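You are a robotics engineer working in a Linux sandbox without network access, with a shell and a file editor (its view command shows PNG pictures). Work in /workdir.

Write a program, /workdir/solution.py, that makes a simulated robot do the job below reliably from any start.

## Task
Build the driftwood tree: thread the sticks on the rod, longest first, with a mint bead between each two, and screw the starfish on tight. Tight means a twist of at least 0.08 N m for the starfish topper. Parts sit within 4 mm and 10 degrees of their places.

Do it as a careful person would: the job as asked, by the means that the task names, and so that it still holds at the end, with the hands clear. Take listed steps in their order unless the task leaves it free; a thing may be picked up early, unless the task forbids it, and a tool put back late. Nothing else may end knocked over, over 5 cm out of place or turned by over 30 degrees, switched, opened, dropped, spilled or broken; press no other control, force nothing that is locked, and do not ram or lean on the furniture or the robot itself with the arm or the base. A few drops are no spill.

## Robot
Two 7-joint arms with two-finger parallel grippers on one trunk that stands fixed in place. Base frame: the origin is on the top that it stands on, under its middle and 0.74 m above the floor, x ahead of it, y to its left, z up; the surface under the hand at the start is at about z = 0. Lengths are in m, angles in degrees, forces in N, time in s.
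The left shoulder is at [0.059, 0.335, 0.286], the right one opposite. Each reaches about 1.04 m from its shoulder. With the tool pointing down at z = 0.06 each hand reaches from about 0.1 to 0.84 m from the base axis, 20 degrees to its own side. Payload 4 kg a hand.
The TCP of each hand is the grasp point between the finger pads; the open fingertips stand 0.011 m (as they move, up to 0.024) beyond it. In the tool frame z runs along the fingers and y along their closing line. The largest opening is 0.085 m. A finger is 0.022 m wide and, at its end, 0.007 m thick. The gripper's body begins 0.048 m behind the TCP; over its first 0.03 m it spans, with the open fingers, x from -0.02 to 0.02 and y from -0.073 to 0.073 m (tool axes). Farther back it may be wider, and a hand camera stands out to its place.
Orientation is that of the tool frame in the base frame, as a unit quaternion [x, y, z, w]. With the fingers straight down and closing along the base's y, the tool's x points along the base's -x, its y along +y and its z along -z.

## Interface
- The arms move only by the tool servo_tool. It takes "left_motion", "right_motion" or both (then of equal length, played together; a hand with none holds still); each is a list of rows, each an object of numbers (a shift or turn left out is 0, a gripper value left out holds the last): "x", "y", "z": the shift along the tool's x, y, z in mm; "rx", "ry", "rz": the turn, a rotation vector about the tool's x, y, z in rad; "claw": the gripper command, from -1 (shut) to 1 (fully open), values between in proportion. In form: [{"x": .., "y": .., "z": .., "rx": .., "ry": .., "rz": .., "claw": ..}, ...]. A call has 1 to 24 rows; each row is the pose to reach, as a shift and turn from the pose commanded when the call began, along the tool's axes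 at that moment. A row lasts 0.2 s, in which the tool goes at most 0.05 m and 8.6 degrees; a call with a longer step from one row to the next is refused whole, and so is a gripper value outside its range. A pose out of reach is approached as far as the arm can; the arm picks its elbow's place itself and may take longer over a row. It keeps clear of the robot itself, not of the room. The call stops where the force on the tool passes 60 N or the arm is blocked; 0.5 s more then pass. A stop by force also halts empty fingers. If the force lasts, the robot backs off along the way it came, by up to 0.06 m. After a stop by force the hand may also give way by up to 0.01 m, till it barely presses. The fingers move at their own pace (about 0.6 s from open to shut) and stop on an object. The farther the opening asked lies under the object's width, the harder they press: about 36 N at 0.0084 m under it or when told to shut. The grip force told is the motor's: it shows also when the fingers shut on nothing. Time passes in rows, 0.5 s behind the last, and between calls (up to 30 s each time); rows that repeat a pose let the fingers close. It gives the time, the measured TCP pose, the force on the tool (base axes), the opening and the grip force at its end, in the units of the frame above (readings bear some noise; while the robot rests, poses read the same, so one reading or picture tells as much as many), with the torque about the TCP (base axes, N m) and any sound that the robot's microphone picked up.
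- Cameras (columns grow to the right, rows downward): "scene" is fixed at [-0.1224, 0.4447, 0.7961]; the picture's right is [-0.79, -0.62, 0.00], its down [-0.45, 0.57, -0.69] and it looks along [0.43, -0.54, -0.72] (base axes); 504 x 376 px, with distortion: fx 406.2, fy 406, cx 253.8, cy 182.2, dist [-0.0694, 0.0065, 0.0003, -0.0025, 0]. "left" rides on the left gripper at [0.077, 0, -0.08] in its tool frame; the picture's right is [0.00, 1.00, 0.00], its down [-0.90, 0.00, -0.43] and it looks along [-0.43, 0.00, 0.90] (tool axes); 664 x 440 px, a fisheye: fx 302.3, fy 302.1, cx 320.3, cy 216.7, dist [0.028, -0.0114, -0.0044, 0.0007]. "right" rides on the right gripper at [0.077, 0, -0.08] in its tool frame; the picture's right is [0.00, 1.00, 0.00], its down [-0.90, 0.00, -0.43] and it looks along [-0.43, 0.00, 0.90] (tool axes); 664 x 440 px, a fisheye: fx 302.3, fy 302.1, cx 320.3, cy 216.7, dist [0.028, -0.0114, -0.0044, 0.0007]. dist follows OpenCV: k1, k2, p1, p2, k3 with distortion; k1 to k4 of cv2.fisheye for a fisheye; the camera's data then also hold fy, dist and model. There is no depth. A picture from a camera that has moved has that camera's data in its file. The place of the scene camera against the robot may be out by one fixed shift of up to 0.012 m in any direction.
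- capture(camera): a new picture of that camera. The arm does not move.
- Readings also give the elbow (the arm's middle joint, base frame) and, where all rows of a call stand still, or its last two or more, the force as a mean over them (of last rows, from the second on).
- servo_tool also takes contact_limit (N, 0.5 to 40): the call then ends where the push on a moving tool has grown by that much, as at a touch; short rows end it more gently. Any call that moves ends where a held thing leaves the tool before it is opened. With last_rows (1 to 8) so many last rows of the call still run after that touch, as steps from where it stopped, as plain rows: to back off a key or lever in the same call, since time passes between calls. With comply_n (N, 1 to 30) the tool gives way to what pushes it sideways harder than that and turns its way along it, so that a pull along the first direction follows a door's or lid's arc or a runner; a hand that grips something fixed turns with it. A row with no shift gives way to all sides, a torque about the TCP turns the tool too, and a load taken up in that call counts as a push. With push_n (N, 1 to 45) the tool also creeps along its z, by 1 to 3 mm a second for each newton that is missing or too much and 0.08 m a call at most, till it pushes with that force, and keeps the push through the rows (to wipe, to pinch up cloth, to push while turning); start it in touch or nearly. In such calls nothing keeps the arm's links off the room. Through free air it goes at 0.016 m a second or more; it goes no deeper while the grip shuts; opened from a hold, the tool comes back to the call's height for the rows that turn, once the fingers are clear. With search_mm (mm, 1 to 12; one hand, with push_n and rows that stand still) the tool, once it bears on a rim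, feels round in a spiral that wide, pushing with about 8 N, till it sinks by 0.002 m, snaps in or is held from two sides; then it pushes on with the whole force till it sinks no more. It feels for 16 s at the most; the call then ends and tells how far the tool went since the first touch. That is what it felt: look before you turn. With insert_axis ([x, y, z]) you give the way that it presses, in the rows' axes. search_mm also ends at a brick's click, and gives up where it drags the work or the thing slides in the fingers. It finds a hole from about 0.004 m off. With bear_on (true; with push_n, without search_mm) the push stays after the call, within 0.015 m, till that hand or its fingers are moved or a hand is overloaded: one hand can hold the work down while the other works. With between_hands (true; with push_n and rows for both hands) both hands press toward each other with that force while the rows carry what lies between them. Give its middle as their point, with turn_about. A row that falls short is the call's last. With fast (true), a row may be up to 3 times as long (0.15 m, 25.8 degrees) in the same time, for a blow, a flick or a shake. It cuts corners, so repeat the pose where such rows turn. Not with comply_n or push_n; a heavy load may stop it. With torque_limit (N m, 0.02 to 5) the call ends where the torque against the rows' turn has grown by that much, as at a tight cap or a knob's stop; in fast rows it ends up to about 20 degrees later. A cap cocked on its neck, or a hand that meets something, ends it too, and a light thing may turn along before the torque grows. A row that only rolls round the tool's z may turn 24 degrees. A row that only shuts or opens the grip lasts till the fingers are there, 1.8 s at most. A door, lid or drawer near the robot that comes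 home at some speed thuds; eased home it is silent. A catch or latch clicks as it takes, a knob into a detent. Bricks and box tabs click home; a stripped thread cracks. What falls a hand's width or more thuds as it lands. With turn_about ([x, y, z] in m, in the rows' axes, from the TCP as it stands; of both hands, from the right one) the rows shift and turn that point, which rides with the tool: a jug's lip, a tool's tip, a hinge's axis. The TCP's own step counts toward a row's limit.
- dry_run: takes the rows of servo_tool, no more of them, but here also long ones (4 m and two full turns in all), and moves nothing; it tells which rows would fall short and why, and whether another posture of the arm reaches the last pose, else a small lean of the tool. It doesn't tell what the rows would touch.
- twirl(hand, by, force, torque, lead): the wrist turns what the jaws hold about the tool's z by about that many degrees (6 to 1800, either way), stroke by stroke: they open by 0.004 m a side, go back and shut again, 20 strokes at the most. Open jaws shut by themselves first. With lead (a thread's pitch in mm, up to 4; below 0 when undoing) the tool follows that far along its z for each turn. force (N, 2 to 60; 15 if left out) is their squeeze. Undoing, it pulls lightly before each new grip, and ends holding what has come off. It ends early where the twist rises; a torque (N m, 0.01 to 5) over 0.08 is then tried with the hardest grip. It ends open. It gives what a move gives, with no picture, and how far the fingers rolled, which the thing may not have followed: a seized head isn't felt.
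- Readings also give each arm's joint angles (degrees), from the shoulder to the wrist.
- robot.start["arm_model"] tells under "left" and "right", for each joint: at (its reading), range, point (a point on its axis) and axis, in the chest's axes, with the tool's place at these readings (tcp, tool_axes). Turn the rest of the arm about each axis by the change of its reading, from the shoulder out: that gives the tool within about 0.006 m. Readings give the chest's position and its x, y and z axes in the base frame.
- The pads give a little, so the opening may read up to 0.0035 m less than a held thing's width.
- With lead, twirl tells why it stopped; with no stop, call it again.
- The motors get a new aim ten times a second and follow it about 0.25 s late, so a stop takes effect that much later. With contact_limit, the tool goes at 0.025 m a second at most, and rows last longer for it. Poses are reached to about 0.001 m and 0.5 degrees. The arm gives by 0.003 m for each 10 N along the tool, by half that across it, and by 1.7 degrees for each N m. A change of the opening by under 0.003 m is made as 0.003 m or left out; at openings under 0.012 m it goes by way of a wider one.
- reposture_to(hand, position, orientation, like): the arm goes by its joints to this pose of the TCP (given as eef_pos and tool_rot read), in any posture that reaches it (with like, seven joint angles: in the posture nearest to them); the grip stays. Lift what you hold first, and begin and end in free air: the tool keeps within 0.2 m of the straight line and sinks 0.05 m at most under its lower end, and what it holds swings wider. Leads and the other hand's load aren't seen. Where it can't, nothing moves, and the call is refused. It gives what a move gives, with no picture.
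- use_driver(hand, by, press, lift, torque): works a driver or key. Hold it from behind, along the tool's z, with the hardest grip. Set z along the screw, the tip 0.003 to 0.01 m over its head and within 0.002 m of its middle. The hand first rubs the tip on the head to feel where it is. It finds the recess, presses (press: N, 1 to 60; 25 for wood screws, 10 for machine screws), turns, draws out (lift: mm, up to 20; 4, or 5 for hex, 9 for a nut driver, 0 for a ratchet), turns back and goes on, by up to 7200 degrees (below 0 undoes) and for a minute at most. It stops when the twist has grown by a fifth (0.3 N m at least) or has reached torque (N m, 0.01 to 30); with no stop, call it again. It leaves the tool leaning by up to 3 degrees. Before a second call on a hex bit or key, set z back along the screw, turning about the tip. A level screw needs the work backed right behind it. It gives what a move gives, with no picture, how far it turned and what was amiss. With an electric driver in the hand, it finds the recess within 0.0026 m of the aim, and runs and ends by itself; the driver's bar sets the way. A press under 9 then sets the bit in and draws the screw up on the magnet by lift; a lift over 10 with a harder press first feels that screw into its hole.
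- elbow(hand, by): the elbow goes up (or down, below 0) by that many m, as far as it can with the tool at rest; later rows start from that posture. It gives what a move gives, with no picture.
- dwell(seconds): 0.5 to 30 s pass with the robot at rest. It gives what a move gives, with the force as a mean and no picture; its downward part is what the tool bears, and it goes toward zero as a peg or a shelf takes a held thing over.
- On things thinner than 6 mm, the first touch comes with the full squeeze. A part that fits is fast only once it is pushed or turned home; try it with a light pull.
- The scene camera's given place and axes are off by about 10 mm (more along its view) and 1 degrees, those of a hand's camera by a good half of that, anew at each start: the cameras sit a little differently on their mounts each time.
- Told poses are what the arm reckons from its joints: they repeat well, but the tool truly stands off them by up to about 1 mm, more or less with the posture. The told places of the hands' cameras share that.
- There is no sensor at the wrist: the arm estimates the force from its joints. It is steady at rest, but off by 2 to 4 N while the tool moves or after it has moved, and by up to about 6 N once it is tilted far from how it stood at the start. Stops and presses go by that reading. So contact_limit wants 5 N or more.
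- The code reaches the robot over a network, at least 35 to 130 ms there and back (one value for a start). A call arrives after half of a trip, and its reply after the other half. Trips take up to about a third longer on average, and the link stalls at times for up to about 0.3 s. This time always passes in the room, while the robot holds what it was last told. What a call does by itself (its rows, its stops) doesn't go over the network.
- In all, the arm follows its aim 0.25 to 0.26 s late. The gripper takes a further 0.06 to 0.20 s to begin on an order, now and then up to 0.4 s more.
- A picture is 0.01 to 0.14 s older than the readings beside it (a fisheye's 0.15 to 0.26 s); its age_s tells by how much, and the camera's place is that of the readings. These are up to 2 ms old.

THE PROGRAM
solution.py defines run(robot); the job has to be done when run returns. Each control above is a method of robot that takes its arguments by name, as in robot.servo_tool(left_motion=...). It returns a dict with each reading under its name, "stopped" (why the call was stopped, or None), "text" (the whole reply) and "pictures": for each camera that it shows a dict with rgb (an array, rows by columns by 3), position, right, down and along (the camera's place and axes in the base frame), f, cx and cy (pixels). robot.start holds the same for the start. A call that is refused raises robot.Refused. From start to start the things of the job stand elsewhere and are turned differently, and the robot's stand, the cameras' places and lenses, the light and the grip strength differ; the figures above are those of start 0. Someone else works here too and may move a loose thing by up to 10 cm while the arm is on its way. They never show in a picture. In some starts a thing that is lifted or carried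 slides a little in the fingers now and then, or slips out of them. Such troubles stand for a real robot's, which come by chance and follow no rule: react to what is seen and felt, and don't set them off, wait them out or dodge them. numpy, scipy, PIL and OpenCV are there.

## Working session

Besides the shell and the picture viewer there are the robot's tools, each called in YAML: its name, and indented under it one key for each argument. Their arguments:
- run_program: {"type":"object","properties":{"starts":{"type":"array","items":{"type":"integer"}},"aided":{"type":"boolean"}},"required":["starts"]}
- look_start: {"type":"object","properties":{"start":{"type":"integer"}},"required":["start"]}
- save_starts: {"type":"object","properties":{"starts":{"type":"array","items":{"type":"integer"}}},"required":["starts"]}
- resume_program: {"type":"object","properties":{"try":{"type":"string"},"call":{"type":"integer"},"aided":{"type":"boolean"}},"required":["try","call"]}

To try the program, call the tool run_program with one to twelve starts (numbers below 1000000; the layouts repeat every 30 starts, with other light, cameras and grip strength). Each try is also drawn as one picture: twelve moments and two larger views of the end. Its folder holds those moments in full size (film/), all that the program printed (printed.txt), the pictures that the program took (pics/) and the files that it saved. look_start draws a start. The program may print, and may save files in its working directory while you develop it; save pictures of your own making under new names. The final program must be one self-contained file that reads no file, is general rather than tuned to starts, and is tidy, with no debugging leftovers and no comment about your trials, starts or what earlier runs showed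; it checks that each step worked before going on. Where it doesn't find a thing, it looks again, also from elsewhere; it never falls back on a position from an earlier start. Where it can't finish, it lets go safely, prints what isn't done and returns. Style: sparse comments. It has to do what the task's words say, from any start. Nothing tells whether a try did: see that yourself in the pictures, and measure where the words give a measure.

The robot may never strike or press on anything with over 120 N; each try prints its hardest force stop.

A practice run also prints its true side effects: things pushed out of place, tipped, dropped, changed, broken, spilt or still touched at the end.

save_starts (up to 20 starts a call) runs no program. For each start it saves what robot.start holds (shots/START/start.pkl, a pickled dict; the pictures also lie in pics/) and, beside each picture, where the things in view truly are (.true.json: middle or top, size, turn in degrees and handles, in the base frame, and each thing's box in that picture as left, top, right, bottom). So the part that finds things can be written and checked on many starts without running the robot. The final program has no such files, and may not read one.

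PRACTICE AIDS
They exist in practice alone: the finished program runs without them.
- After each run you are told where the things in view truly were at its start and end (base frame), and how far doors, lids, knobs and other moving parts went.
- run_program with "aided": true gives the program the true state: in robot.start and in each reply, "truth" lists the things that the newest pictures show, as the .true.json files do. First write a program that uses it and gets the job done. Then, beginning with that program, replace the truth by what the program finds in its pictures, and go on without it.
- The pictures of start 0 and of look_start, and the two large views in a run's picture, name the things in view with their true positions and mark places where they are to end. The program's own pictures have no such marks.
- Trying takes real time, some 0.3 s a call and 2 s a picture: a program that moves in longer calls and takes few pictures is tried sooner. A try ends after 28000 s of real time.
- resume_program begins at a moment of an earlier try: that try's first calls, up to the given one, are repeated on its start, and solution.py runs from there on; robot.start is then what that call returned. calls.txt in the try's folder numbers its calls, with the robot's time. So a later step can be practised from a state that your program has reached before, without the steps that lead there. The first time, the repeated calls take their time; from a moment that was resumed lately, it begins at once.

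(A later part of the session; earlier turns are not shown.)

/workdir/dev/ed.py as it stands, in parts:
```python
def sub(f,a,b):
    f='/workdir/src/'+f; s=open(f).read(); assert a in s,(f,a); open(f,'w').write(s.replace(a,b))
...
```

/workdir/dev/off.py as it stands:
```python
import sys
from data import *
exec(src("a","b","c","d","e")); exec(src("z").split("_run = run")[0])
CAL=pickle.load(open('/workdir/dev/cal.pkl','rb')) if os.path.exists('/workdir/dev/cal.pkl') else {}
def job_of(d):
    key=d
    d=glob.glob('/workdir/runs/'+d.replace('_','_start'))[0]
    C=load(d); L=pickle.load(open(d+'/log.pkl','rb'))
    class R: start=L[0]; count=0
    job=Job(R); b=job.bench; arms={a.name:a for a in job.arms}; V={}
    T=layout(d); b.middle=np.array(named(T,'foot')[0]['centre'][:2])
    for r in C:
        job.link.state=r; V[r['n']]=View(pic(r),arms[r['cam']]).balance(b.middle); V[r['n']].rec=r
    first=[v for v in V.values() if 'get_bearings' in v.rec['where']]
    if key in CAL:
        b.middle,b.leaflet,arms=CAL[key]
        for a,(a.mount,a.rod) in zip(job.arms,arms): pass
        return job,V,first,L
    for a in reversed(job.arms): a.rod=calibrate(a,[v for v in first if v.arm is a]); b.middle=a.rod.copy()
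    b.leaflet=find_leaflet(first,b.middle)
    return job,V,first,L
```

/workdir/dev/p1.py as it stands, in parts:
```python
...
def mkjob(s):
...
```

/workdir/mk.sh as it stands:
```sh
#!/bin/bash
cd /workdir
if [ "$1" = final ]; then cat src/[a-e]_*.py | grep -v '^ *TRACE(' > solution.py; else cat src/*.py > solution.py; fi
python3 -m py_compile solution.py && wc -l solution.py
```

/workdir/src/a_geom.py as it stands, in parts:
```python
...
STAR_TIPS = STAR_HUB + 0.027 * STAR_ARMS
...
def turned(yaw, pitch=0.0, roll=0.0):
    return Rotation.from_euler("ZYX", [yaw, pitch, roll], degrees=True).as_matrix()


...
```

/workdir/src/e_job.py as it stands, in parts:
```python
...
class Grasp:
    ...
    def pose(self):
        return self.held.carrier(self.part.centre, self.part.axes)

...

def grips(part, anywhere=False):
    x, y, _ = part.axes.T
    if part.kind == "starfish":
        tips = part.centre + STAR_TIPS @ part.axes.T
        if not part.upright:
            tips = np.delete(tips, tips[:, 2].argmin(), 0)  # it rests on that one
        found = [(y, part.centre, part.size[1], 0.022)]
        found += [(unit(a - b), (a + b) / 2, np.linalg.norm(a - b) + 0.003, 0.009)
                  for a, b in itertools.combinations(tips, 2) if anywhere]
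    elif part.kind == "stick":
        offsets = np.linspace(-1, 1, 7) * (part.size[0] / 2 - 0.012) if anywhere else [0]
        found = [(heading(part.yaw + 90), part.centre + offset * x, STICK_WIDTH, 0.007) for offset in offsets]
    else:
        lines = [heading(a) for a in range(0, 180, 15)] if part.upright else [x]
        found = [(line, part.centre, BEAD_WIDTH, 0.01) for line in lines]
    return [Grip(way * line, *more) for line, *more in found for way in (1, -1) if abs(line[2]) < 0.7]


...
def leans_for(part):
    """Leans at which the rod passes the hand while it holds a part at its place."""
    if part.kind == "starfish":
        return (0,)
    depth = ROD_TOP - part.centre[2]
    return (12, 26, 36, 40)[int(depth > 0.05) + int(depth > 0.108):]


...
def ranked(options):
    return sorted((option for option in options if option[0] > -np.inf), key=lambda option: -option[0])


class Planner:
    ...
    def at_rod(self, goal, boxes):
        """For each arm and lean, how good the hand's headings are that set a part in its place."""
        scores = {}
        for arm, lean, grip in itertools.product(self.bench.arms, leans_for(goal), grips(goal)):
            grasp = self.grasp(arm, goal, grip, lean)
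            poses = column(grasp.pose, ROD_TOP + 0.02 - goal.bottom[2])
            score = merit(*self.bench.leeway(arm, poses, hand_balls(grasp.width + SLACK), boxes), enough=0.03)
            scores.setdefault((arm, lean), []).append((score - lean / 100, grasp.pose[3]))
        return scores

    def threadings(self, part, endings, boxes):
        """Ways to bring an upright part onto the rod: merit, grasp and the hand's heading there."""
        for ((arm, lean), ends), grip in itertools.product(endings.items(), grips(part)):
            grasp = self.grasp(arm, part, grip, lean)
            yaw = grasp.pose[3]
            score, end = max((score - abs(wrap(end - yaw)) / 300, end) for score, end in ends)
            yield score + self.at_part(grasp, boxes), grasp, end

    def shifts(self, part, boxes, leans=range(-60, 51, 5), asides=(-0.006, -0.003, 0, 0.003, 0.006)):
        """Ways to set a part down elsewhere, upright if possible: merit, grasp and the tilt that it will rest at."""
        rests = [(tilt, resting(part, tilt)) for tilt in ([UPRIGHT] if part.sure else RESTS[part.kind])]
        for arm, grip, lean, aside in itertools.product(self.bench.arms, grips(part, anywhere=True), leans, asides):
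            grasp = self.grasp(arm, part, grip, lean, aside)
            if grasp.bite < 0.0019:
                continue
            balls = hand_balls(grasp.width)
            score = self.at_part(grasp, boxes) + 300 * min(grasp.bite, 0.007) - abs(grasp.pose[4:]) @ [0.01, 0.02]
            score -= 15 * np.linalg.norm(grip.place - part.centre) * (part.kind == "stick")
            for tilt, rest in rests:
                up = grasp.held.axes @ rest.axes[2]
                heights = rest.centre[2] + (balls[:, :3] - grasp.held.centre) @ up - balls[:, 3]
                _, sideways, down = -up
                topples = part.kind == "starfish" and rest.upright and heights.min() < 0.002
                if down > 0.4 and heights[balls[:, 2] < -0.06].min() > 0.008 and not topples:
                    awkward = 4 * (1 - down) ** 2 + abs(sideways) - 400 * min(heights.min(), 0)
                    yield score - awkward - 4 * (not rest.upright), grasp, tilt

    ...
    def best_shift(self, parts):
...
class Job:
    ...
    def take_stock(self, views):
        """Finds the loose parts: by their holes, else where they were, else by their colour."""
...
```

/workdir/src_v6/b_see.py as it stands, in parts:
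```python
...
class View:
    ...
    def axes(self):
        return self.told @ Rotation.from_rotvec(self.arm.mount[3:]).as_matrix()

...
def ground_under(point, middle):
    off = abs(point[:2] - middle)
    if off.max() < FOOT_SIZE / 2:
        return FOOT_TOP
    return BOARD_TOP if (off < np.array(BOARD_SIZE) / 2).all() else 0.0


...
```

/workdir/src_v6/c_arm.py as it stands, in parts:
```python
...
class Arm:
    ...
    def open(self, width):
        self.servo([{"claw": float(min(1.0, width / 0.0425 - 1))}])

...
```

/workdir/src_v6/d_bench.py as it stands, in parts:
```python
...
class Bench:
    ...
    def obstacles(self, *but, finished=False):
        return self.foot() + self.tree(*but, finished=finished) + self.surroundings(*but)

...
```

run_program:
  starts: [198,200,228,230]
  aided: true

```text
start 198: the program ran to its end; ended at 716 s after 460 calls; force stops 0; side effects: none; picture: runs/038_start198/film.png
truly, at the start (base frame, m): driftwood stick middle [0.243, 0.245, 0.019], turned -88.0 degrees; mint barrel bead middle [0.308, -0.155, 0.02], turned -90.0 degrees; driftwood stick middle [0.187, -0.185, 0.019], turned -92.0 degrees; mint barrel bead middle [0.308, -0.21, 0.02], turned -90.0 degrees; driftwood stick middle [0.349, 0.227, 0.019], turned -90.0 degrees; mint barrel bead middle [0.308, -0.265, 0.02], turned -90.0 degrees; driftwood stick middle [0.183, 0.23, 0.019], turned -87.0 degrees; mint barrel bead middle [0.363, -0.18, 0.02], turned -90.0 degrees; driftwood stick middle [0.257, -0.196, 0.019], turned -106.0 degrees; mint barrel bead middle [0.363, -0.24, 0.02], turned -90.0 degrees; driftwood stick middle [0.301, 0.18, 0.019], turned -93.0 degrees; starfish topper middle [0.427, 0.076, 0.027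], turned -100.0 degrees; driftwood tree leaflet middle [0.528, 0.03, 0.133], turned -90.0 degrees; slate tree foot middle [0.268, 0.03, 0.115], turned -90.0 degrees; driftwood project board middle [0.268, 0.03, 0.011], turned -90.0 degrees
truly, at the end (base frame, m): driftwood stick middle [0.243, 0.245, 0.019], turned -88.0 degrees; mint barrel bead middle [0.308, -0.155, 0.02], turned -90.0 degrees; driftwood stick middle [0.187, -0.185, 0.019], turned -92.0 degrees; mint barrel bead middle [0.308, -0.21, 0.02], turned -90.0 degrees; driftwood stick middle [0.349, 0.227, 0.019], turned -90.0 degrees; mint barrel bead middle [0.308, -0.265, 0.02], turned -90.0 degrees; driftwood stick middle [0.183, 0.23, 0.019], turned -87.0 degrees; mint barrel bead middle [0.363, -0.18, 0.02], turned -90.0 degrees; driftwood stick middle [0.257, -0.196, 0.019], turned -106.0 degrees; mint barrel bead middle [0.363, -0.24, 0.02], turned -90.0 degrees; driftwood stick middle [0.301, 0.18, 0.019], turned -93.0 degrees; starfish topper middle [0.427, 0.076, 0.027], turned -100.0 degrees
  #454 TROUBLE no hand can bring the starfish to the rod
Not done: 11 of 11 sticks and beads, and the starfish, because no hand can bring the starfish to the rod.

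start 200: the program ran to its end; ended at 700 s after 424 calls; force stops 0; side effects: none; picture: runs/038_start200/film.png
truly, at the start (base frame, m): driftwood stick middle [0.293, 0.245, 0.019], turned -88.0 degrees; mint barrel bead middle [0.358, -0.155, 0.02], turned -90.0 degrees; driftwood stick middle [0.237, -0.185, 0.019], turned -92.0 degrees; mint barrel bead middle [0.358, -0.21, 0.02], turned -90.0 degrees; driftwood stick middle [0.409, 0.235, 0.019], turned -93.0 degrees; mint barrel bead middle [0.358, -0.265, 0.02], turned -90.0 degrees; driftwood stick middle [0.216, 0.22, 0.019], turned 61.0 degrees; mint barrel bead middle [0.413, -0.18, 0.02], turned -90.0 degrees; driftwood stick middle [0.298, -0.205, 0.019], turned -86.0 degrees; mint barrel bead middle [0.413, -0.24, 0.02], turned -90.0 degrees; driftwood stick middle [0.348, 0.165, 0.019], turned 110.0 degrees; starfish topper middle [0.48, -0.122, 0.025], turned 79.0 degrees; driftwood tree leaflet middle [0.583, 0.026, 0.133], turned -90.0 degrees; slate tree foot middle [0.318, 0.03, 0.115], turned -90.0 degrees; driftwood project board middle [0.318, 0.03, 0.011], turned -90.0 degrees
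truly, at the end (base frame, m): driftwood stick middle [0.293, 0.245, 0.019], turned -88.0 degrees; mint barrel bead middle [0.358, -0.155, 0.02], turned -90.0 degrees; driftwood stick middle [0.237, -0.185, 0.019], turned -92.0 degrees; mint barrel bead middle [0.358, -0.21, 0.02], turned -90.0 degrees; driftwood stick middle [0.409, 0.235, 0.019], turned -93.0 degrees; mint barrel bead middle [0.358, -0.265, 0.02], turned -90.0 degrees; driftwood stick middle [0.216, 0.22, 0.019], turned 61.0 degrees; mint barrel bead middle [0.413, -0.18, 0.02], turned -90.0 degrees; driftwood stick middle [0.298, -0.205, 0.019], turned -86.0 degrees; mint barrel bead middle [0.413, -0.24, 0.02], turned -90.0 degrees; driftwood stick middle [0.348, 0.165, 0.019], turned 110.0 degrees; starfish topper middle [0.48, -0.122, 0.025], turned 79.0 degrees
  #422 TROUBLE no hand can bring the starfish to the rod
Not done: 11 of 11 sticks and beads, and the starfish, because no hand can bring the starfish to the rod.

start 228: the program ran to its end; ended at 729 s after 457 calls; force stops 0; side effects: none; picture: runs/038_start228/film.png
truly, at the start (base frame, m): driftwood stick middle [0.243, 0.245, 0.019], turned -88.0 degrees; mint barrel bead middle [0.308, -0.155, 0.02], turned -90.0 degrees; driftwood stick middle [0.187, -0.185, 0.019], turned -92.0 degrees; mint barrel bead middle [0.308, -0.21, 0.02], turned -90.0 degrees; driftwood stick middle [0.349, 0.227, 0.019], turned -90.0 degrees; mint barrel bead middle [0.308, -0.265, 0.02], turned -90.0 degrees; driftwood stick middle [0.183, 0.23, 0.019], turned -87.0 degrees; mint barrel bead middle [0.363, -0.18, 0.02], turned -90.0 degrees; driftwood stick middle [0.257, -0.196, 0.019], turned -106.0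 degrees; mint barrel bead middle [0.363, -0.24, 0.02], turned -90.0 degrees; driftwood stick middle [0.301, 0.18, 0.019], turned -93.0 degrees; starfish topper middle [0.427, 0.076, 0.027], turned -100.0 degrees; driftwood tree leaflet middle [0.528, 0.03, 0.133], turned -90.0 degrees; slate tree foot middle [0.268, 0.03, 0.115], turned -90.0 degrees; driftwood project board middle [0.268, 0.03, 0.011], turned -90.0 degrees
truly, at the end (base frame, m): driftwood stick middle [0.243, 0.245, 0.019], turned -88.0 degrees; mint barrel bead middle [0.308, -0.155, 0.02], turned -90.0 degrees; driftwood stick middle [0.187, -0.185, 0.019], turned -92.0 degrees; mint barrel bead middle [0.308, -0.21, 0.02], turned -90.0 degrees; driftwood stick middle [0.349, 0.227, 0.019], turned -90.0 degrees; mint barrel bead middle [0.308, -0.265, 0.02], turned -90.0 degrees; driftwood stick middle [0.183, 0.23, 0.019], turned -87.0 degrees; mint barrel bead middle [0.363, -0.18, 0.02], turned -90.0 degrees; driftwood stick middle [0.257, -0.196, 0.019], turned -106.0 degrees; mint barrel bead middle [0.363, -0.24, 0.02], turned -90.0 degrees; driftwood stick middle [0.301, 0.18, 0.019], turned -93.0 degrees; starfish topper middle [0.427, 0.076, 0.027], turned -100.0 degrees
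  #451 TROUBLE no hand can bring the starfish to the rod
Not done: 11 of 11 sticks and beads, and the starfish, because no hand can bring the starfish to the rod.

start 230: the program ran to its end; ended at 692 s after 424 calls; force stops 0; side effects: none; picture: runs/038_start230/film.png
truly, at the start (base frame, m): driftwood stick middle [0.293, 0.245, 0.019], turned -88.0 degrees; mint barrel bead middle [0.358, -0.155, 0.02], turned -90.0 degrees; driftwood stick middle [0.237, -0.185, 0.019], turned -92.0 degrees; mint barrel bead middle [0.358, -0.21, 0.02], turned -90.0 degrees; driftwood stick middle [0.409, 0.235, 0.019], turned -93.0 degrees; mint barrel bead middle [0.358, -0.265, 0.02], turned -90.0 degrees; driftwood stick middle [0.216, 0.22, 0.019], turned 61.0 degrees; mint barrel bead middle [0.413, -0.18, 0.02], turned -90.0 degrees; driftwood stick middle [0.298, -0.205, 0.019], turned -86.0 degrees; mint barrel bead middle [0.413, -0.24, 0.02], turned -90.0 degrees; driftwood stick middle [0.348, 0.165, 0.019], turned 110.0 degrees; starfish topper middle [0.48, -0.122, 0.025], turned 79.0 degrees; slate tree foot middle [0.318, 0.03, 0.115], turned -90.0 degrees; driftwood tree leaflet middle [0.583, 0.026, 0.133], turned -90.0 degrees; driftwood project board middle [0.318, 0.03, 0.011], turned -90.0 degrees
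truly, at the end (base frame, m): driftwood stick middle [0.293, 0.245, 0.019], turned -88.0 degrees; mint barrel bead middle [0.358, -0.155, 0.02], turned -90.0 degrees; driftwood stick middle [0.237, -0.185, 0.019], turned -92.0 degrees; mint barrel bead middle [0.358, -0.21, 0.02], turned -90.0 degrees; driftwood stick middle [0.409, 0.235, 0.019], turned -93.0 degrees; mint barrel bead middle [0.358, -0.265, 0.02], turned -90.0 degrees; driftwood stick middle [0.216, 0.22, 0.019], turned 61.0 degrees; mint barrel bead middle [0.413, -0.18, 0.02], turned -90.0 degrees; driftwood stick middle [0.298, -0.205, 0.019], turned -86.0 degrees; mint barrel bead middle [0.413, -0.24, 0.02], turned -90.0 degrees; driftwood stick middle [0.348, 0.165, 0.019], turned 110.0 degrees; starfish topper middle [0.48, -0.122, 0.025], turned 79.0 degrees
  #422 TROUBLE no hand can bring the starfish to the rod
Not done: 11 of 11 sticks and beads, and the starfish, because no hand can bring the starfish to the rod.
```

```bash
cd /workdir/dev; for s in 198 200 228 230; do grep -E "fit star" ../runs/038_start$s/out.txt | head -6; done > /tmp/fits.txt; grep -h "fit star" ../runs/03[347]*/out.txt | grep False >> /tmp/fits.txt; cat > t25.py <<'E'
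from p1 import *
import re
for l in open('/tmp/fits.txt'):
    v=[float(x) for x in re.findall(r'-?\d+\.\d*',l)]
    c=np.array(v[:3])/1000; A=turned(*v[3:6]); t=(c+STAR_TIPS@A.T)*1000
    print(np.round(v[:6]),np.round(t[:,2],1),np.round(t[:,0]))
E
python3 t25.py | awk 'NR%2==0' | head -40
```

```text
[425.  76.  27.  80.  14.  58.] [43.  27.2 14.1 21.8 39.7] [451. 440. 412. 407. 431.]
[425.  76.  27.  80.  14.  58.] [42.4 26.6 13.5 21.2 39.1] [451. 440. 412. 407. 431.]
[425.  76.  27.  80.  13.  57.] [43.2 27.6 13.7 20.9 39.1] [451. 440. 412. 407. 431.]
[ 481. -122.   26.   80.   16.   58.] [41.3 24.7 12.  20.8 38.9] [507. 495. 468. 463. 487.]
[ 481. -122.   26.   80.   16.   58.] [41.3 24.7 12.  20.8 38.9] [507. 495. 468. 462. 487.]
[ 481. -122.   26.   80.   16.   58.] [41.2 24.6 11.9 20.7 38.8] [507. 495. 468. 462. 487.]
[426.  75.  27.  80.  14.  58.] [42.9 27.1 14.  21.7 39.6] [453. 441. 413. 408. 432.]
[426.  75.  27.  80.  15.  58.] [42.6 26.4 13.5 21.7 39.7] [452. 441. 413. 408. 432.]
[426.  75.  27.  80.  14.  58.] [42.7 26.9 13.8 21.5 39.4] [453. 441. 413. 408. 432.]
[ 480. -122.   26.   80.   16.   57.] [42.2 25.4 12.3 21.  39.5] [506. 494. 467. 461. 485.]
[ 480. -122.   26.   80.   16.   57.] [42.1 25.3 12.2 20.9 39.4] [506. 494. 467. 461. 485.]
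[ 480. -122.   26.   80.   17.   58.] [41.6 24.6 12.2 21.5 39.7] [506. 494. 467. 461. 486.]
[426.  77.  28.  80.  14.  57.] [43.9 27.8 14.2 21.9 40.2] [452. 440. 413. 408. 432.]
[418. -53.  15. 154.  28.  83.] [18.   3.9  5.3 20.2 28. ] [430. 402. 399. 424. 443.]
[420. -55.  13. 155.  19.  88.] [14.1  5.1  7.3 17.7 21.9] [433. 403. 399. 426. 447.]
[420. -51.  12. 158.  19.  87.] [13.9  4.6  6.3 16.7 21.4] [431. 401. 399. 427. 446.]
[419. -46.  12. 162.  18.  88.] [13.2  4.7  6.7 16.5 20.5] [428. 399. 399. 428. 446.]
[419. -42.  12. 162.  16.  88.] [13.4  5.7  7.4 16.2 19.9] [428. 399. 399. 428. 446.]
[ 366. -109.   20.  165.  -12.   93.] [18.1 24.4 23.9 17.3 13.7] [374. 345. 347. 377. 394.]
[ 480. -123.   26.   80.   16.   57.] [41.6 24.8 11.7 20.4 38.9] [506. 494. 467. 461. 485.]
[ 418. -111.   20. -180.   12.   93.] [18.3 13.9 17.5 24.1 24.6] [418. 393. 402. 433. 443.]
[ 418. -111.   20. -180.   12.   93.] [18.4 14.  17.6 24.2 24.7] [418. 393. 402. 433. 443.]
[ 418. -111.   20.  166.   13.   94.] [18.  13.5 17.8 24.9 25.1] [425. 396. 398. 428. 445.]
[418. 112.  20. 160.  12.  94.] [17.4 13.3 17.4 24.  24. ] [429. 399. 397. 426. 446.]
[426.  77.  28.  80.  14.  57.] [44.2 28.1 14.5 22.2 40.5] [452. 440. 413. 408. 432.]
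[371.  53.  21. -42. -12.  93.] [19.1 25.4 24.9 18.3 14.7] [351. 382. 394. 371. 344.]
[ 365. -110.   20.  166.   10.   94.] [17.4 14.2 18.  23.5 23.1] [373. 344. 346. 376. 393.]
[166. 134.  21.  90.  12.  94.] [18.6 14.5 18.6 25.2 25.2] [196. 178. 148. 148. 178.]
[350.  40.  20. -55.  13.  91.] [19.7 14.2 16.9 24.1 25.8] [325. 354. 374. 356. 326.]
[ 368. -110.   19.  164.  -12.   94.] [17.2 23.8 23.8 17.2 13.1] [376. 347. 349. 378. 395.]
[ 479. -123.   26.   80.   16.   57.] [42.  25.2 12.1 20.8 39.3] [505. 494. 467. 461. 485.]
[ 418. -110.   20. -179.   12.   93.] [18.1 13.7 17.3 23.9 24.4] [418. 393. 403. 434. 443.]
[ 480. -123.   27.   80.   16.   57.] [42.7 25.9 12.8 21.5 40. ] [506. 494. 467. 462. 486.]
[359. 301.  19.  69. -11.  94.] [17.2 23.4 23.6 17.5 13.6] [388. 379. 348. 336. 361.]
[358. 310.  19.  93.  12.  96.] [16.2 12.7 17.9 24.5 23.4] [388. 368. 339. 340. 371.]
```

```bash
cd /workdir/dev; cat > /tmp/e.py <<'E'
from ed import *
sub(E,'''        tips = part.centre + STAR_TIPS @ part.axes.T
        if not part.upright:
            tips = np.delete(tips, tips[:, 2].argmin(), 0)  # it rests on that one
''','''        tips = [tip for tip in part.centre + STAR_TIPS @ part.axes.T if tip[2] > ground_under(tip, middle) + 0.003]
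''')
sub(E,'def grips(part, anywhere=False):','def grips(part, middle, anywhere=False):')
sub(E,'leans_for(goal), grips(goal))','leans_for(goal), grips(goal, self.bench.middle))')
sub(E,'endings.items(), grips(part))','endings.items(), grips(part, self.bench.middle))')
sub(E,'''        for arm, grip, lean, aside in itertools.product(self.bench.arms, grips(part, anywhere=True), leans, asides):
''','''        pinches = grips(part, self.bench.middle, anywhere=True)
        for arm, grip, lean, aside in itertools.product(self.bench.arms, pinches, leans, asides):
''')
E
grep -q "it rests on that one" ../src/e_job.py && PYTHONPATH=. python3 /tmp/e.py; grep -n "grips(" ../src/e_job.py
cat > t26.py <<'E'
from p1 import *
import re
seen=set()
for l in open('/tmp/fits.txt'):
    v=[float(x) for x in re.findall(r'-?\d+\.\d*',l)]
    key=tuple(np.round(np.array(v[:6])/2))
    if key in seen or abs(v[5])>90: continue
    seen.add(key)
    job,T=mkjob(20 if v[0]>470 else 18); b=job.bench; P=job.planner
    p=[p for p in b.loose if p.kind=='starfish'][0]; p.sure=False; p.centre=np.array(v[:3])/1000; p.axes=turned(*v[3:6])
    r=P.best_shift([p]); print(np.round(v[:6]),r and (r[0].arm.name,np.round(r[0].pose[3:]),round(r[0].width,3),r[1]),flush=True)
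E
timeout 550 python3 t26.py
```

```text
27:def grips(part, middle, anywhere=False):
125:        for arm, lean, grip in itertools.product(self.bench.arms, leans_for(goal), grips(goal, self.bench.middle)):
134:        for ((arm, lean), ends), grip in itertools.product(endings.items(), grips(part, self.bench.middle)):
143:        pinches = grips(part, self.bench.middle, anywhere=True)
[425.  75.  26.  74.  22.  55.] ('left', array([135.,  -0.,   0.]), np.float64(0.035), (0, 0))
[425.  76.  27.  80.  14.  58.] ('left', array([140.,   0.,  -1.]), np.float64(0.035), (0, 0))
[425.  76.  24.  78.  16.  55.] ('left', array([139.,  -0.,  -1.]), np.float64(0.035), (0, 0))
[425.  76.  27.  80.  14.  58.] ('left', array([140.,   0.,  -1.]), np.float64(0.035), (0, 0))
[425.  76.  27.  80.  13.  57.] ('left', array([140.,  -0.,  -2.]), np.float64(0.035), (0, 0))
[ 480. -121.   22.   92.   -8.   63.] ('left', array([ 33., -10.,  -4.]), np.float64(0.035), (0, 0))
[ 481. -122.   26.   80.   16.   58.] ('right', array([-40.,  -0.,   0.]), np.float64(0.035), (0, 0))
[ 481. -122.   21.   77.   16.   56.] ('right', array([138.,  -0.,  -0.]), np.float64(0.035), (0, 0))
[ 481. -122.   20.   77.   18.   56.] ('right', array([-42.,  -0.,   0.]), np.float64(0.035), (0, 0))
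[426.  74.  28.  75.  20.  55.] ('left', array([136.,  -0.,   0.]), np.float64(0.035), (0, 0))
[426.  75.  27.  80.  14.  58.] ('right', array([-40., -10.,   1.]), np.float64(0.035), (0, 0))
[426.  74.  26.  78.  16.  56.] ('left', array([139.,   0.,  -0.]), np.float64(0.035), (0, 0))
[426.  75.  27.  80.  15.  58.] ('right', array([-40., -10.,   0.]), np.float64(0.035), (0, 0))
[ 479. -121.   26.   77.   20.   57.] ('right', array([137.,  -0.,   0.]), np.float64(0.035), (0, 0))
[ 480. -122.   26.   80.   16.   57.] ('right', array([-40.,  -0.,   0.]), np.float64(0.035), (0, 0))
[ 480. -122.   24.   79.   17.   57.] ('right', array([-41.,  -0.,   0.]), np.float64(0.035), (0, 0))
[426.  76.  25.  76.  20.  54.] ('left', array([138.,  -0.,   0.]), np.float64(0.035), (0, 0))
[426.  77.  28.  80.  14.  57.] ('left', array([140.,  -0.,  -2.]), np.float64(0.035), (0, 0))
[419. -52.  10. 155.  29.  86.] ('right', array([-151.,  -10.,   16.]), np.float64(0.035), (12, 93))
[418. -53.  15. 154.  28.  83.] ('right', array([-150.,  -15.,   14.]), np.float64(0.035), (12, 93))
[420. -55.  13. 155.  19.  88.] ('right', array([-151.,  -10.,    9.]), np.float64(0.035), (12, 93))
[420. -50.   8. 158.  18.  89.] ('right', array([-148.,   -5.,    9.]), np.float64(0.035), (12, 93))
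[420. -51.  12. 158.  19.  87.] ('right', array([-148.,  -10.,    9.]), np.float64(0.035), (12, 93))
[419. -46.  12. 162.  18.  88.] ('right', array([-144.,  -10.,    8.]), np.float64(0.035), (12, 93))
[419. -42.  12. 162.  16.  88.] ('right', array([-144.,  -10.,    7.]), np.float64(0.035), (12, 93))
[ 479. -122.   26.   77.   20.   58.] ('right', array([137.,  -0.,   0.]), np.float64(0.035), (0, 0))
[426.  76.  25.  76.  20.  54.] ('left', array([138.,  -0.,   0.]), np.float64(0.035), (0, 0))
[ 480. -123.   23.   92.   -7.   61.] ('left', array([33., -5., -6.]), np.float64(0.035), (0, 0))
[ 480. -123.   27.   80.   16.   57.] ('right', array([-40.,  -0.,   0.]), np.float64(0.035), (0, 0))
[357. 310.  16.  91.  27.  87.] ('left', array([138.,  14.,  15.]), np.float64(0.035), (0, 0))
```

```bash
cd /workdir/dev; cat > t26.py <<'E'
from off import *
import re,io,contextlib
for run in sys.argv[1:]:
    with contextlib.redirect_stdout(io.StringIO()):
        job,V,first,L=job_of(run); b=job.bench; P=job.planner; job.take_stock(first)
    print(run,b.leaflet[0],b.leaflet[2])
    p=[p for p in b.loose if p.kind=='starfish'][0]
    for l in [l for l in open('/workdir/runs/'+run.replace('_','_start')+'/out.txt') if 'fit star' in l][1:8:2]:
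        v=[float(x) for x in re.findall(r'-?\d+\.\d*',l)]
        p.centre=np.array(v[:3])/1000; p.axes=turned(*v[3:6])
        o=ranked(P.shifts(p,b.obstacles(p)))
        r=P.best_shift([p]); print(np.round(v[:6]),len(o),{(g.arm.name[0],round(g.pose[3]),round(g.width*1000)) for _,g,_ in o},r and (r[0].arm.name,np.round(r[0].pose[3:]),round(r[0].width,3),r[1]),flush=True)
E
(timeout 550 python3 t26.py 038_198 038_228 > /tmp/a.txt 2>&1 & timeout 550 python3 t26.py 038_200 038_230 > /tmp/b.txt 2>&1; wait); cat /tmp/a.txt /tmp/b.txt; python3 - <<'E'
from p1 import *
for s in (18,20): print(mkjob(s)[0].bench.leaflet)
E
```

```text
038_198 [0.52 0.03 0.12] (0.04, np.float64(0.44999999999999996), 0.3)
[425.  76.  27.  80.  14.  58.] 116 {('r', 172, 35), ('r', -10, 35), ('r', 173, 35), ('r', -8, 35), ('r', 174, 35), ('r', -7, 35), ('r', 175, 35), ('r', 176, 35), ('r', -6, 35), ('r', -5, 35), ('r', -11, 35), ('r', -4, 35), ('r', -9, 35), ('r', 179, 35), ('r', 177, 35)} ('right', array([176., -35.,  11.]), np.float64(0.035), (12, 93))
[425.  76.  27.  80.  14.  58.] 100 {('r', 172, 35), ('r', -10, 35), ('r', 173, 35), ('r', -8, 35), ('r', 174, 35), ('r', -7, 35), ('r', 175, 35), ('r', 176, 35), ('r', -6, 35), ('r', -5, 35), ('r', -11, 35), ('r', -4, 35), ('r', -9, 35), ('r', 179, 35), ('r', 177, 35)} ('right', array([176., -35.,  11.]), np.float64(0.035), (12, 93))
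[425.  76.  27.  80.  13.  57.] 66 {('r', 172, 35), ('r', -10, 35), ('r', 178, 35), ('r', 173, 35), ('r', -8, 35), ('r', 174, 35), ('r', 175, 35), ('r', -7, 35), ('r', -6, 35), ('r', 176, 35), ('r', -5, 35), ('r', -11, 35), ('r', 171, 35), ('r', -9, 35), ('r', 177, 35)} ('right', array([176., -35.,  10.]), np.float64(0.035), (12, 93))
[425.  76.  28.  80.  14.  57.] 114 {('r', 172, 35), ('r', -10, 35), ('r', 173, 35), ('r', -8, 35), ('r', 174, 35), ('r', -7, 35), ('r', 175, 35), ('r', 176, 35), ('r', -6, 35), ('r', -5, 35), ('r', -11, 35), ('r', -4, 35), ('r', -9, 35), ('r', 179, 35), ('r', 177, 35)} ('right', array([176., -35.,  11.]), np.float64(0.035), (12, 93))
038_228 [0.52 0.03 0.12] (0.04, np.float64(0.44999999999999996), 0.3)
[426.  75.  27.  80.  14.  58.] 118 {('r', 172, 35), ('r', -10, 35), ('r', 173, 35), ('r', -8, 35), ('r', 174, 35), ('r', -7, 35), ('r', 175, 35), ('r', 176, 35), ('r', -6, 35), ('r', -5, 35), ('r', -11, 35), ('r', -4, 35), ('r', -9, 35), ('r', 179, 35), ('r', 177, 35)} ('right', array([176., -35.,  11.]), np.float64(0.035), (12, 93))
[426.  75.  27.  80.  15.  58.] 114 {('r', 172, 35), ('r', -10, 35), ('r', 178, 35), ('r', 173, 35), ('r', -3, 35), ('r', -8, 35), ('r', 174, 35), ('r', 180, 35), ('r', 175, 35), ('r', -7, 35), ('r', 176, 35), ('r', -6, 35), ('r', -5, 35), ('r', -11, 35), ('r', -4, 35), ('r', -9, 35), ('r', 177, 35)} ('right', array([177., -34.,  12.]), np.float64(0.035), (12, 93))
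[426.  75.  27.  80.  14.  58.] 114 {('r', 172, 35), ('r', -10, 35), ('r', 173, 35), ('r', -8, 35), ('r', 174, 35), ('r', -7, 35), ('r', 175, 35), ('r', 176, 35), ('r', -6, 35), ('r', -5, 35), ('r', -11, 35), ('r', -4, 35), ('r', -9, 35), ('r', 179, 35), ('r', 177, 35)} ('right', array([176., -35.,  11.]), np.float64(0.035), (12, 93))
[426.  75.  27.  80.  14.  58.] 114 {('r', 172, 35), ('r', -10, 35), ('r', 173, 35), ('r', -8, 35), ('r', 174, 35), ('r', -7, 35), ('r', 175, 35), ('r', 176, 35), ('r', -6, 35), ('r', -5, 35), ('r', -11, 35), ('r', -4, 35), ('r', -9, 35), ('r', 179, 35), ('r', 177, 35)} ('right', array([176., -35.,  11.]), np.float64(0.035), (12, 93))
038_200 [0.57 0.03 0.12] (0.04, np.float64(0.45000000000000007), 0.3)
[ 481. -122.   26.   80.   16.   58.] 240 {('r', -8, 35), ('r', -145, 54), ('l', 43, 54), ('r', 38, 54), ('r', 175, 35), ('l', -5, 35), ('r', 40, 54), ('r', -147, 54), ('r', -6, 35), ('r', 172, 35), ('r', -4, 35), ('l', 173, 35), ('r', -150, 54), ('r', 35, 54), ('r', -152, 54), ('r', 33, 54), ('r', -2, 35), ('r', -1, 35), ('l', 1, 35), ('l', 175, 35), ('r', 176, 35), ('l', 40, 54), ('r', 174, 35), ('l', 38, 54), ('l', -6, 35), ('r', 30, 54), ('r', -9, 35), ('r', -7, 35), ('l', -4, 35), ('l', -2, 35), ('l', -1, 35), ('r', 43, 54), ('l', 172, 35), ('l', 35, 54), ('l', 174, 35), ('r', -142, 54), ('r', -10, 35), ('r', -5, 35), ('r', 173, 35), ('r', -140, 54), ('r', 1, 35)} ('right', array([ -2.,  34., -13.]), np.float64(0.035), (12, 93))
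[ 481. -122.   26.   80.   16.   58.] 230 {('r', -8, 35), ('r', -145, 54), ('r', 38, 54), ('r', 175, 35), ('l', -5, 35), ('r', -147, 54), ('r', -6, 35), ('r', 172, 35), ('l', 173, 35), ('r', -4, 35), ('r', -150, 54), ('r', 35, 54), ('r', -152, 54), ('r', 33, 54), ('r', -2, 35), ('r', -1, 35), ('l', 1, 35), ('l', 175, 35), ('r', 176, 35), ('l', 38, 54), ('r', 174, 35), ('l', -6, 35), ('r', 30, 54), ('r', -9, 35), ('r', -7, 35), ('l', -4, 35), ('l', -2, 35), ('l', -1, 35), ('l', 172, 35), ('l', 35, 54), ('l', 174, 35), ('r', -142, 54), ('r', -10, 35), ('r', -5, 35), ('r', 173, 35), ('r', 1, 35)} ('right', array([ -2.,  34., -13.]), np.float64(0.035), (12, 93))
[ 481. -122.   26.   80.   16.   58.] 232 {('r', -8, 35), ('r', -145, 54), ('l', 43, 54), ('r', 38, 54), ('r', 175, 35), ('l', -5, 35), ('r', 40, 54), ('r', -147, 54), ('r', -6, 35), ('r', 172, 35), ('l', 173, 35), ('r', -4, 35), ('r', -150, 54), ('r', 35, 54), ('r', -152, 54), ('r', 33, 54), ('r', -2, 35), ('r', -1, 35), ('l', 1, 35), ('l', 175, 35), ('r', 176, 35), ('l', 40, 54), ('r', 174, 35), ('l', 38, 54), ('l', -6, 35), ('r', 30, 54), ('r', -9, 35), ('r', -7, 35), ('l', -4, 35), ('l', -2, 35), ('l', -1, 35), ('r', 43, 54), ('l', 172, 35), ('l', 35, 54), ('l', 174, 35), ('r', -142, 54), ('r', -10, 35), ('r', -5, 35), ('r', 173, 35), ('r', -140, 54), ('r', 1, 35)} ('right', array([ -2.,  34., -13.]), np.float64(0.035), (12, 93))
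[ 481. -122.   26.   80.   16.   57.] 240 {('r', -145, 54), ('r', -8, 35), ('r', 38, 54), ('r', 175, 35), ('l', -5, 35), ('r', 40, 54), ('r', -147, 54), ('r', -6, 35), ('r', 172, 35), ('l', 173, 35), ('r', -4, 35), ('r', -150, 54), ('r', 35, 54), ('r', -152, 54), ('r', 33, 54), ('r', -2, 35), ('r', -1, 35), ('l', 1, 35), ('l', 38, 54), ('r', 176, 35), ('l', 175, 35), ('r', 174, 35), ('l', 40, 54), ('l', -6, 35), ('r', 30, 54), ('r', -9, 35), ('r', -7, 35), ('l', -4, 35), ('l', -2, 35), ('l', -1, 35), ('l', 172, 35), ('l', 35, 54), ('l', 174, 35), ('r', -142, 54), ('r', -10, 35), ('r', -5, 35), ('r', 173, 35), ('r', -140, 54), ('r', 1, 35)} ('right', array([ -2.,  34., -13.]), np.float64(0.035), (12, 93))
038_230 [0.57 0.03 0.12] (0.04, np.float64(0.45000000000000007), 0.3)
[ 480. -122.   26.   80.   16.   57.] 226 {('r', -8, 35), ('r', -145, 54), ('r', 38, 54), ('r', 175, 35), ('l', -5, 35), ('r', 40, 54), ('r', -147, 54), ('r', -6, 35), ('r', 172, 35), ('l', 173, 35), ('r', -4, 35), ('r', -150, 54), ('r', 35, 54), ('r', 33, 54), ('r', -2, 35), ('r', -1, 35), ('l', 1, 35), ('l', 38, 54), ('r', 176, 35), ('l', 175, 35), ('r', 174, 35), ('l', 40, 54), ('l', -6, 35), ('r', 30, 54), ('r', -9, 35), ('r', -7, 35), ('l', -4, 35), ('l', -2, 35), ('l', -1, 35), ('l', 172, 35), ('l', 35, 54), ('l', 174, 35), ('r', -142, 54), ('r', -10, 35), ('r', -5, 35), ('r', 173, 35), ('r', -140, 54), ('r', 1, 35)} ('right', array([ -2.,  34., -13.]), np.float64(0.035), (12, 93))
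[ 480. -122.   26.   80.   16.   57.] 220 {('r', -8, 35), ('r', -145, 54), ('r', 38, 54), ('r', 175, 35), ('l', -5, 35), ('r', -147, 54), ('r', -6, 35), ('r', 172, 35), ('l', 173, 35), ('r', -4, 35), ('r', -150, 54), ('r', 35, 54), ('r', 33, 54), ('r', -2, 35), ('r', -1, 35), ('l', 1, 35), ('l', 38, 54), ('r', 176, 35), ('l', 175, 35), ('r', 174, 35), ('l', -6, 35), ('r', 30, 54), ('r', -9, 35), ('r', -7, 35), ('l', -4, 35), ('l', -2, 35), ('l', -1, 35), ('l', 172, 35), ('l', 35, 54), ('l', 174, 35), ('r', -142, 54), ('r', -10, 35), ('r', -5, 35), ('r', 173, 35), ('r', 1, 35)} ('right', array([ -2.,  34., -13.]), np.float64(0.035), (12, 93))
[ 480. -122.   26.   80.   17.   58.] 208 {('r', -8, 35), ('r', -147, 54), ('r', -6, 35), ('r', 31, 54), ('r', 173, 35), ('r', 172, 35), ('l', 173, 35), ('r', -4, 35), ('l', 36, 54), ('r', 33, 54), ('l', -3, 35), ('r', -2, 35), ('l', 38, 54), ('r', 176, 35), ('r', 0, 35), ('r', 174, 35), ('r', -11, 35), ('l', -6, 35), ('r', 2, 35), ('r', -9, 35), ('r', -7, 35), ('r', 178, 35), ('l', -2, 35), ('l', 172, 35), ('r', -144, 54), ('r', -3, 35), ('r', -142, 54), ('l', 174, 35), ('r', -10, 35), ('l', 0, 35), ('l', 2, 35), ('r', 36, 54), ('r', 177, 35), ('r', 38, 54), ('r', -149, 54)} ('right', array([ -2.,  34., -15.]), np.float64(0.035), (12, 93))
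[ 479. -122.   26.   80.   17.   57.] 210 {('r', -8, 35), ('r', -147, 54), ('r', -6, 35), ('r', 31, 54), ('r', 172, 35), ('l', 173, 35), ('r', -4, 35), ('l', 36, 54), ('r', -152, 54), ('r', 33, 54), ('l', -3, 35), ('r', -2, 35), ('l', 38, 54), ('r', 176, 35), ('r', 0, 35), ('r', 174, 35), ('r', -11, 35), ('l', -6, 35), ('r', 2, 35), ('r', -9, 35), ('r', -7, 35), ('r', 178, 35), ('l', -2, 35), ('l', 172, 35), ('r', -144, 54), ('r', -3, 35), ('r', -142, 54), ('l', 174, 35), ('r', -10, 35), ('l', 0, 35), ('l', 2, 35), ('r', 173, 35), ('r', 177, 35), ('r', 38, 54), ('r', -149, 54), ('r', 36, 54)} ('right', array([ -2.,  34., -15.]), np.float64(0.035), (12, 93))
(array([0.54, 0.03, 0.13]), array([[ 0.89,  0.  ,  0.45],
       [ 0.  ,  1.  ,  0.  ],
       [-0.45,  0.  ,  0.89]]), (0.04, 0.44999999999999996, 0.3))
(array([0.6 , 0.03, 0.13]), array([[ 0.89,  0.  ,  0.45],
       [ 0.  ,  1.  ,  0.  ],
       [-0.45,  0.  ,  0.89]]), (0.04, 0.44999999999999996, 0.3))
```

```bash
cd /workdir; ./mk.sh; cat dev/stars.txt >> solution.py
```

```text
1755 solution.py
```

run_program:
  starts: [198,200,228,230]
  aided: true

```text
start 198: the program ran to its end; ended at 1492 s after 911 calls; force stops 0; side effects: none; picture: runs/039_start198/film.png
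truly, at the start (base frame, m): driftwood stick middle [0.243, 0.245, 0.019], turned -88.0 degrees; mint barrel bead middle [0.308, -0.155, 0.02], turned -90.0 degrees; driftwood stick middle [0.187, -0.185, 0.019], turned -92.0 degrees; mint barrel bead middle [0.308, -0.21, 0.02], turned -90.0 degrees; driftwood stick middle [0.349, 0.227, 0.019], turned -90.0 degrees; mint barrel bead middle [0.308, -0.265, 0.02], turned -90.0 degrees; driftwood stick middle [0.183, 0.23, 0.019], turned -87.0 degrees; mint barrel bead middle [0.363, -0.18, 0.02], turned -90.0 degrees; driftwood stick middle [0.257, -0.196, 0.019], turned -106.0 degrees; mint barrel bead middle [0.363, -0.24, 0.02], turned -90.0 degrees; driftwood stick middle [0.301, 0.18, 0.019], turned -93.0 degrees; starfish topper middle [0.427, 0.076, 0.027], turned -100.0 degrees; driftwood tree leaflet middle [0.528, 0.03, 0.133], turned -90.0 degrees; slate tree foot middle [0.268, 0.03, 0.115], turned -90.0 degrees; driftwood project board middle [0.268, 0.03, 0.011], turned -90.0 degrees
truly, at the end (base frame, m): driftwood stick middle [0.243, 0.245, 0.019], turned -88.0 degrees; mint barrel bead middle [0.305, -0.156, 0.02], turned -96.0 degrees; driftwood stick middle [0.187, -0.185, 0.019], turned -92.0 degrees; mint barrel bead middle [0.308, -0.21, 0.02], turned -90.0 degrees; driftwood stick middle [0.349, 0.227, 0.019], turned -90.0 degrees; mint barrel bead middle [0.308, -0.265, 0.02], turned -90.0 degrees; driftwood stick middle [0.183, 0.23, 0.019], turned -87.0 degrees; mint barrel bead middle [0.363, -0.18, 0.02], turned -90.0 degrees; driftwood stick middle [0.257, -0.196, 0.019], turned -106.0 degrees; mint barrel bead middle [0.363, -0.24, 0.02], turned -90.0 degrees; driftwood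 stick middle [0.298, 0.183, 0.019], turned -97.0 degrees; starfish topper middle [0.37, -0.09, 0.044], turned 49.0 degrees
STANDING 3
The tree is built and the starfish is tight.

start 200: the program ran to its end; ended at 1600 s after 927 calls; force stops 0; side effects: none; picture: runs/039_start200/film.png
truly, at the start (base frame, m): driftwood stick middle [0.293, 0.245, 0.019], turned -88.0 degrees; mint barrel bead middle [0.358, -0.155, 0.02], turned -90.0 degrees; driftwood stick middle [0.237, -0.185, 0.019], turned -92.0 degrees; mint barrel bead middle [0.358, -0.21, 0.02], turned -90.0 degrees; driftwood stick middle [0.409, 0.235, 0.019], turned -93.0 degrees; mint barrel bead middle [0.358, -0.265, 0.02], turned -90.0 degrees; driftwood stick middle [0.216, 0.22, 0.019], turned 61.0 degrees; mint barrel bead middle [0.413, -0.18, 0.02], turned -90.0 degrees; driftwood stick middle [0.298, -0.205, 0.019], turned -86.0 degrees; mint barrel bead middle [0.413, -0.24, 0.02], turned -90.0 degrees; driftwood stick middle [0.348, 0.165, 0.019], turned 110.0 degrees; starfish topper middle [0.48, -0.122, 0.025], turned 79.0 degrees; driftwood tree leaflet middle [0.583, 0.026, 0.133], turned -90.0 degrees; slate tree foot middle [0.318, 0.03, 0.115], turned -90.0 degrees; driftwood project board middle [0.318, 0.03, 0.011], turned -90.0 degrees
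truly, at the end (base frame, m): driftwood stick middle [0.293, 0.245, 0.019], turned -88.0 degrees; mint barrel bead middle [0.358, -0.155, 0.02], turned -90.0 degrees; driftwood stick middle [0.237, -0.185, 0.019], turned -92.0 degrees; mint barrel bead middle [0.358, -0.21, 0.02], turned -90.0 degrees; driftwood stick middle [0.411, 0.236, 0.019], turned -85.0 degrees; mint barrel bead middle [0.358, -0.265, 0.02], turned -90.0 degrees; driftwood stick middle [0.216, 0.22, 0.019], turned 61.0 degrees; mint barrel bead middle [0.413, -0.18, 0.02], turned -90.0 degrees; driftwood stick middle [0.298, -0.205, 0.019], turned -86.0 degrees; mint barrel bead middle [0.413, -0.24, 0.02], turned -90.0 degrees; driftwood stick middle [0.317, -0.09, 0.019], turned 47.0 degrees; starfish topper middle [0.417, 0.11, 0.044], turned -138.0 degrees
STANDING 3
The tree is built and the starfish is tight.

start 228: the program ran to its end; ended at 945 s after 564 calls; force stops 0; side effects: none; picture: runs/039_start228/film.png
truly, at the start (base frame, m): driftwood stick middle [0.243, 0.245, 0.019], turned -88.0 degrees; mint barrel bead middle [0.308, -0.155, 0.02], turned -90.0 degrees; driftwood stick middle [0.187, -0.185, 0.019], turned -92.0 degrees; mint barrel bead middle [0.308, -0.21, 0.02], turned -90.0 degrees; driftwood stick middle [0.349, 0.227, 0.019], turned -90.0 degrees; mint barrel bead middle [0.308, -0.265, 0.02], turned -90.0 degrees; driftwood stick middle [0.183, 0.23, 0.019], turned -87.0 degrees; mint barrel bead middle [0.363, -0.18, 0.02], turned -90.0 degrees; driftwood stick middle [0.257, -0.196, 0.019], turned -106.0 degrees; mint barrel bead middle [0.363, -0.24, 0.02], turned -90.0 degrees; driftwood stick middle [0.301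, 0.18, 0.019], turned -93.0 degrees; starfish topper middle [0.427, 0.076, 0.027], turned -100.0 degrees; driftwood tree leaflet middle [0.528, 0.03, 0.133], turned -90.0 degrees; slate tree foot middle [0.268, 0.03, 0.115], turned -90.0 degrees; driftwood project board middle [0.268, 0.03, 0.011], turned -90.0 degrees
truly, at the end (base frame, m): driftwood stick middle [0.243, 0.245, 0.019], turned -88.0 degrees; mint barrel bead middle [0.308, -0.155, 0.02], turned -90.0 degrees; driftwood stick middle [0.187, -0.185, 0.019], turned -92.0 degrees; mint barrel bead middle [0.308, -0.21, 0.02], turned -90.0 degrees; driftwood stick middle [0.349, 0.227, 0.019], turned -90.0 degrees; mint barrel bead middle [0.308, -0.265, 0.02], turned -90.0 degrees; driftwood stick middle [0.183, 0.23, 0.019], turned -87.0 degrees; mint barrel bead middle [0.363, -0.18, 0.02], turned -90.0 degrees; driftwood stick middle [0.257, -0.196, 0.019], turned -106.0 degrees; mint barrel bead middle [0.363, -0.24, 0.02], turned -90.0 degrees; driftwood stick middle [0.301, 0.18, 0.019], turned -93.0 degrees; starfish topper middle [0.361, -0.097, 0.044], turned 162.0 degrees
STANDING 3
The tree is built and the starfish is tight.

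start 230: the program ran to its end; ended at 1115 s after 636 calls; force stops 0; side effects: none; picture: runs/039_start230/film.png
truly, at the start (base frame, m): driftwood stick middle [0.293, 0.245, 0.019], turned -88.0 degrees; mint barrel bead middle [0.358, -0.155, 0.02], turned -90.0 degrees; driftwood stick middle [0.237, -0.185, 0.019], turned -92.0 degrees; mint barrel bead middle [0.358, -0.21, 0.02], turned -90.0 degrees; driftwood stick middle [0.409, 0.235, 0.019], turned -93.0 degrees; mint barrel bead middle [0.358, -0.265, 0.02], turned -90.0 degrees; driftwood stick middle [0.216, 0.22, 0.019], turned 61.0 degrees; mint barrel bead middle [0.413, -0.18, 0.02], turned -90.0 degrees; driftwood stick middle [0.298, -0.205, 0.019], turned -86.0 degrees; mint barrel bead middle [0.413, -0.24, 0.02], turned -90.0 degrees; driftwood stick middle [0.348, 0.165, 0.019], turned 110.0 degrees; starfish topper middle [0.48, -0.122, 0.025], turned 79.0 degrees; slate tree foot middle [0.318, 0.03, 0.115], turned -90.0 degrees; driftwood tree leaflet middle [0.583, 0.026, 0.133], turned -90.0 degrees; driftwood project board middle [0.318, 0.03, 0.011], turned -90.0 degrees
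truly, at the end (base frame, m): driftwood stick middle [0.293, 0.245, 0.019], turned -88.0 degrees; mint barrel bead middle [0.358, -0.155, 0.02], turned -90.0 degrees; driftwood stick middle [0.237, -0.185, 0.019], turned -92.0 degrees; mint barrel bead middle [0.358, -0.21, 0.02], turned -90.0 degrees; driftwood stick middle [0.409, 0.235, 0.019], turned -93.0 degrees; mint barrel bead middle [0.358, -0.265, 0.02], turned -90.0 degrees; driftwood stick middle [0.216, 0.22, 0.019], turned 61.0 degrees; mint barrel bead middle [0.413, -0.18, 0.02], turned -90.0 degrees; driftwood stick middle [0.298, -0.205, 0.019], turned -86.0 degrees; mint barrel bead middle [0.413, -0.24, 0.02], turned -90.0 degrees; driftwood stick middle [0.348, 0.165, 0.019], turned 110.0 degrees; starfish topper middle [0.418, -0.05, 0.044], turned -152.0 degrees
STANDING 3
The tree is built and the starfish is tight.
```

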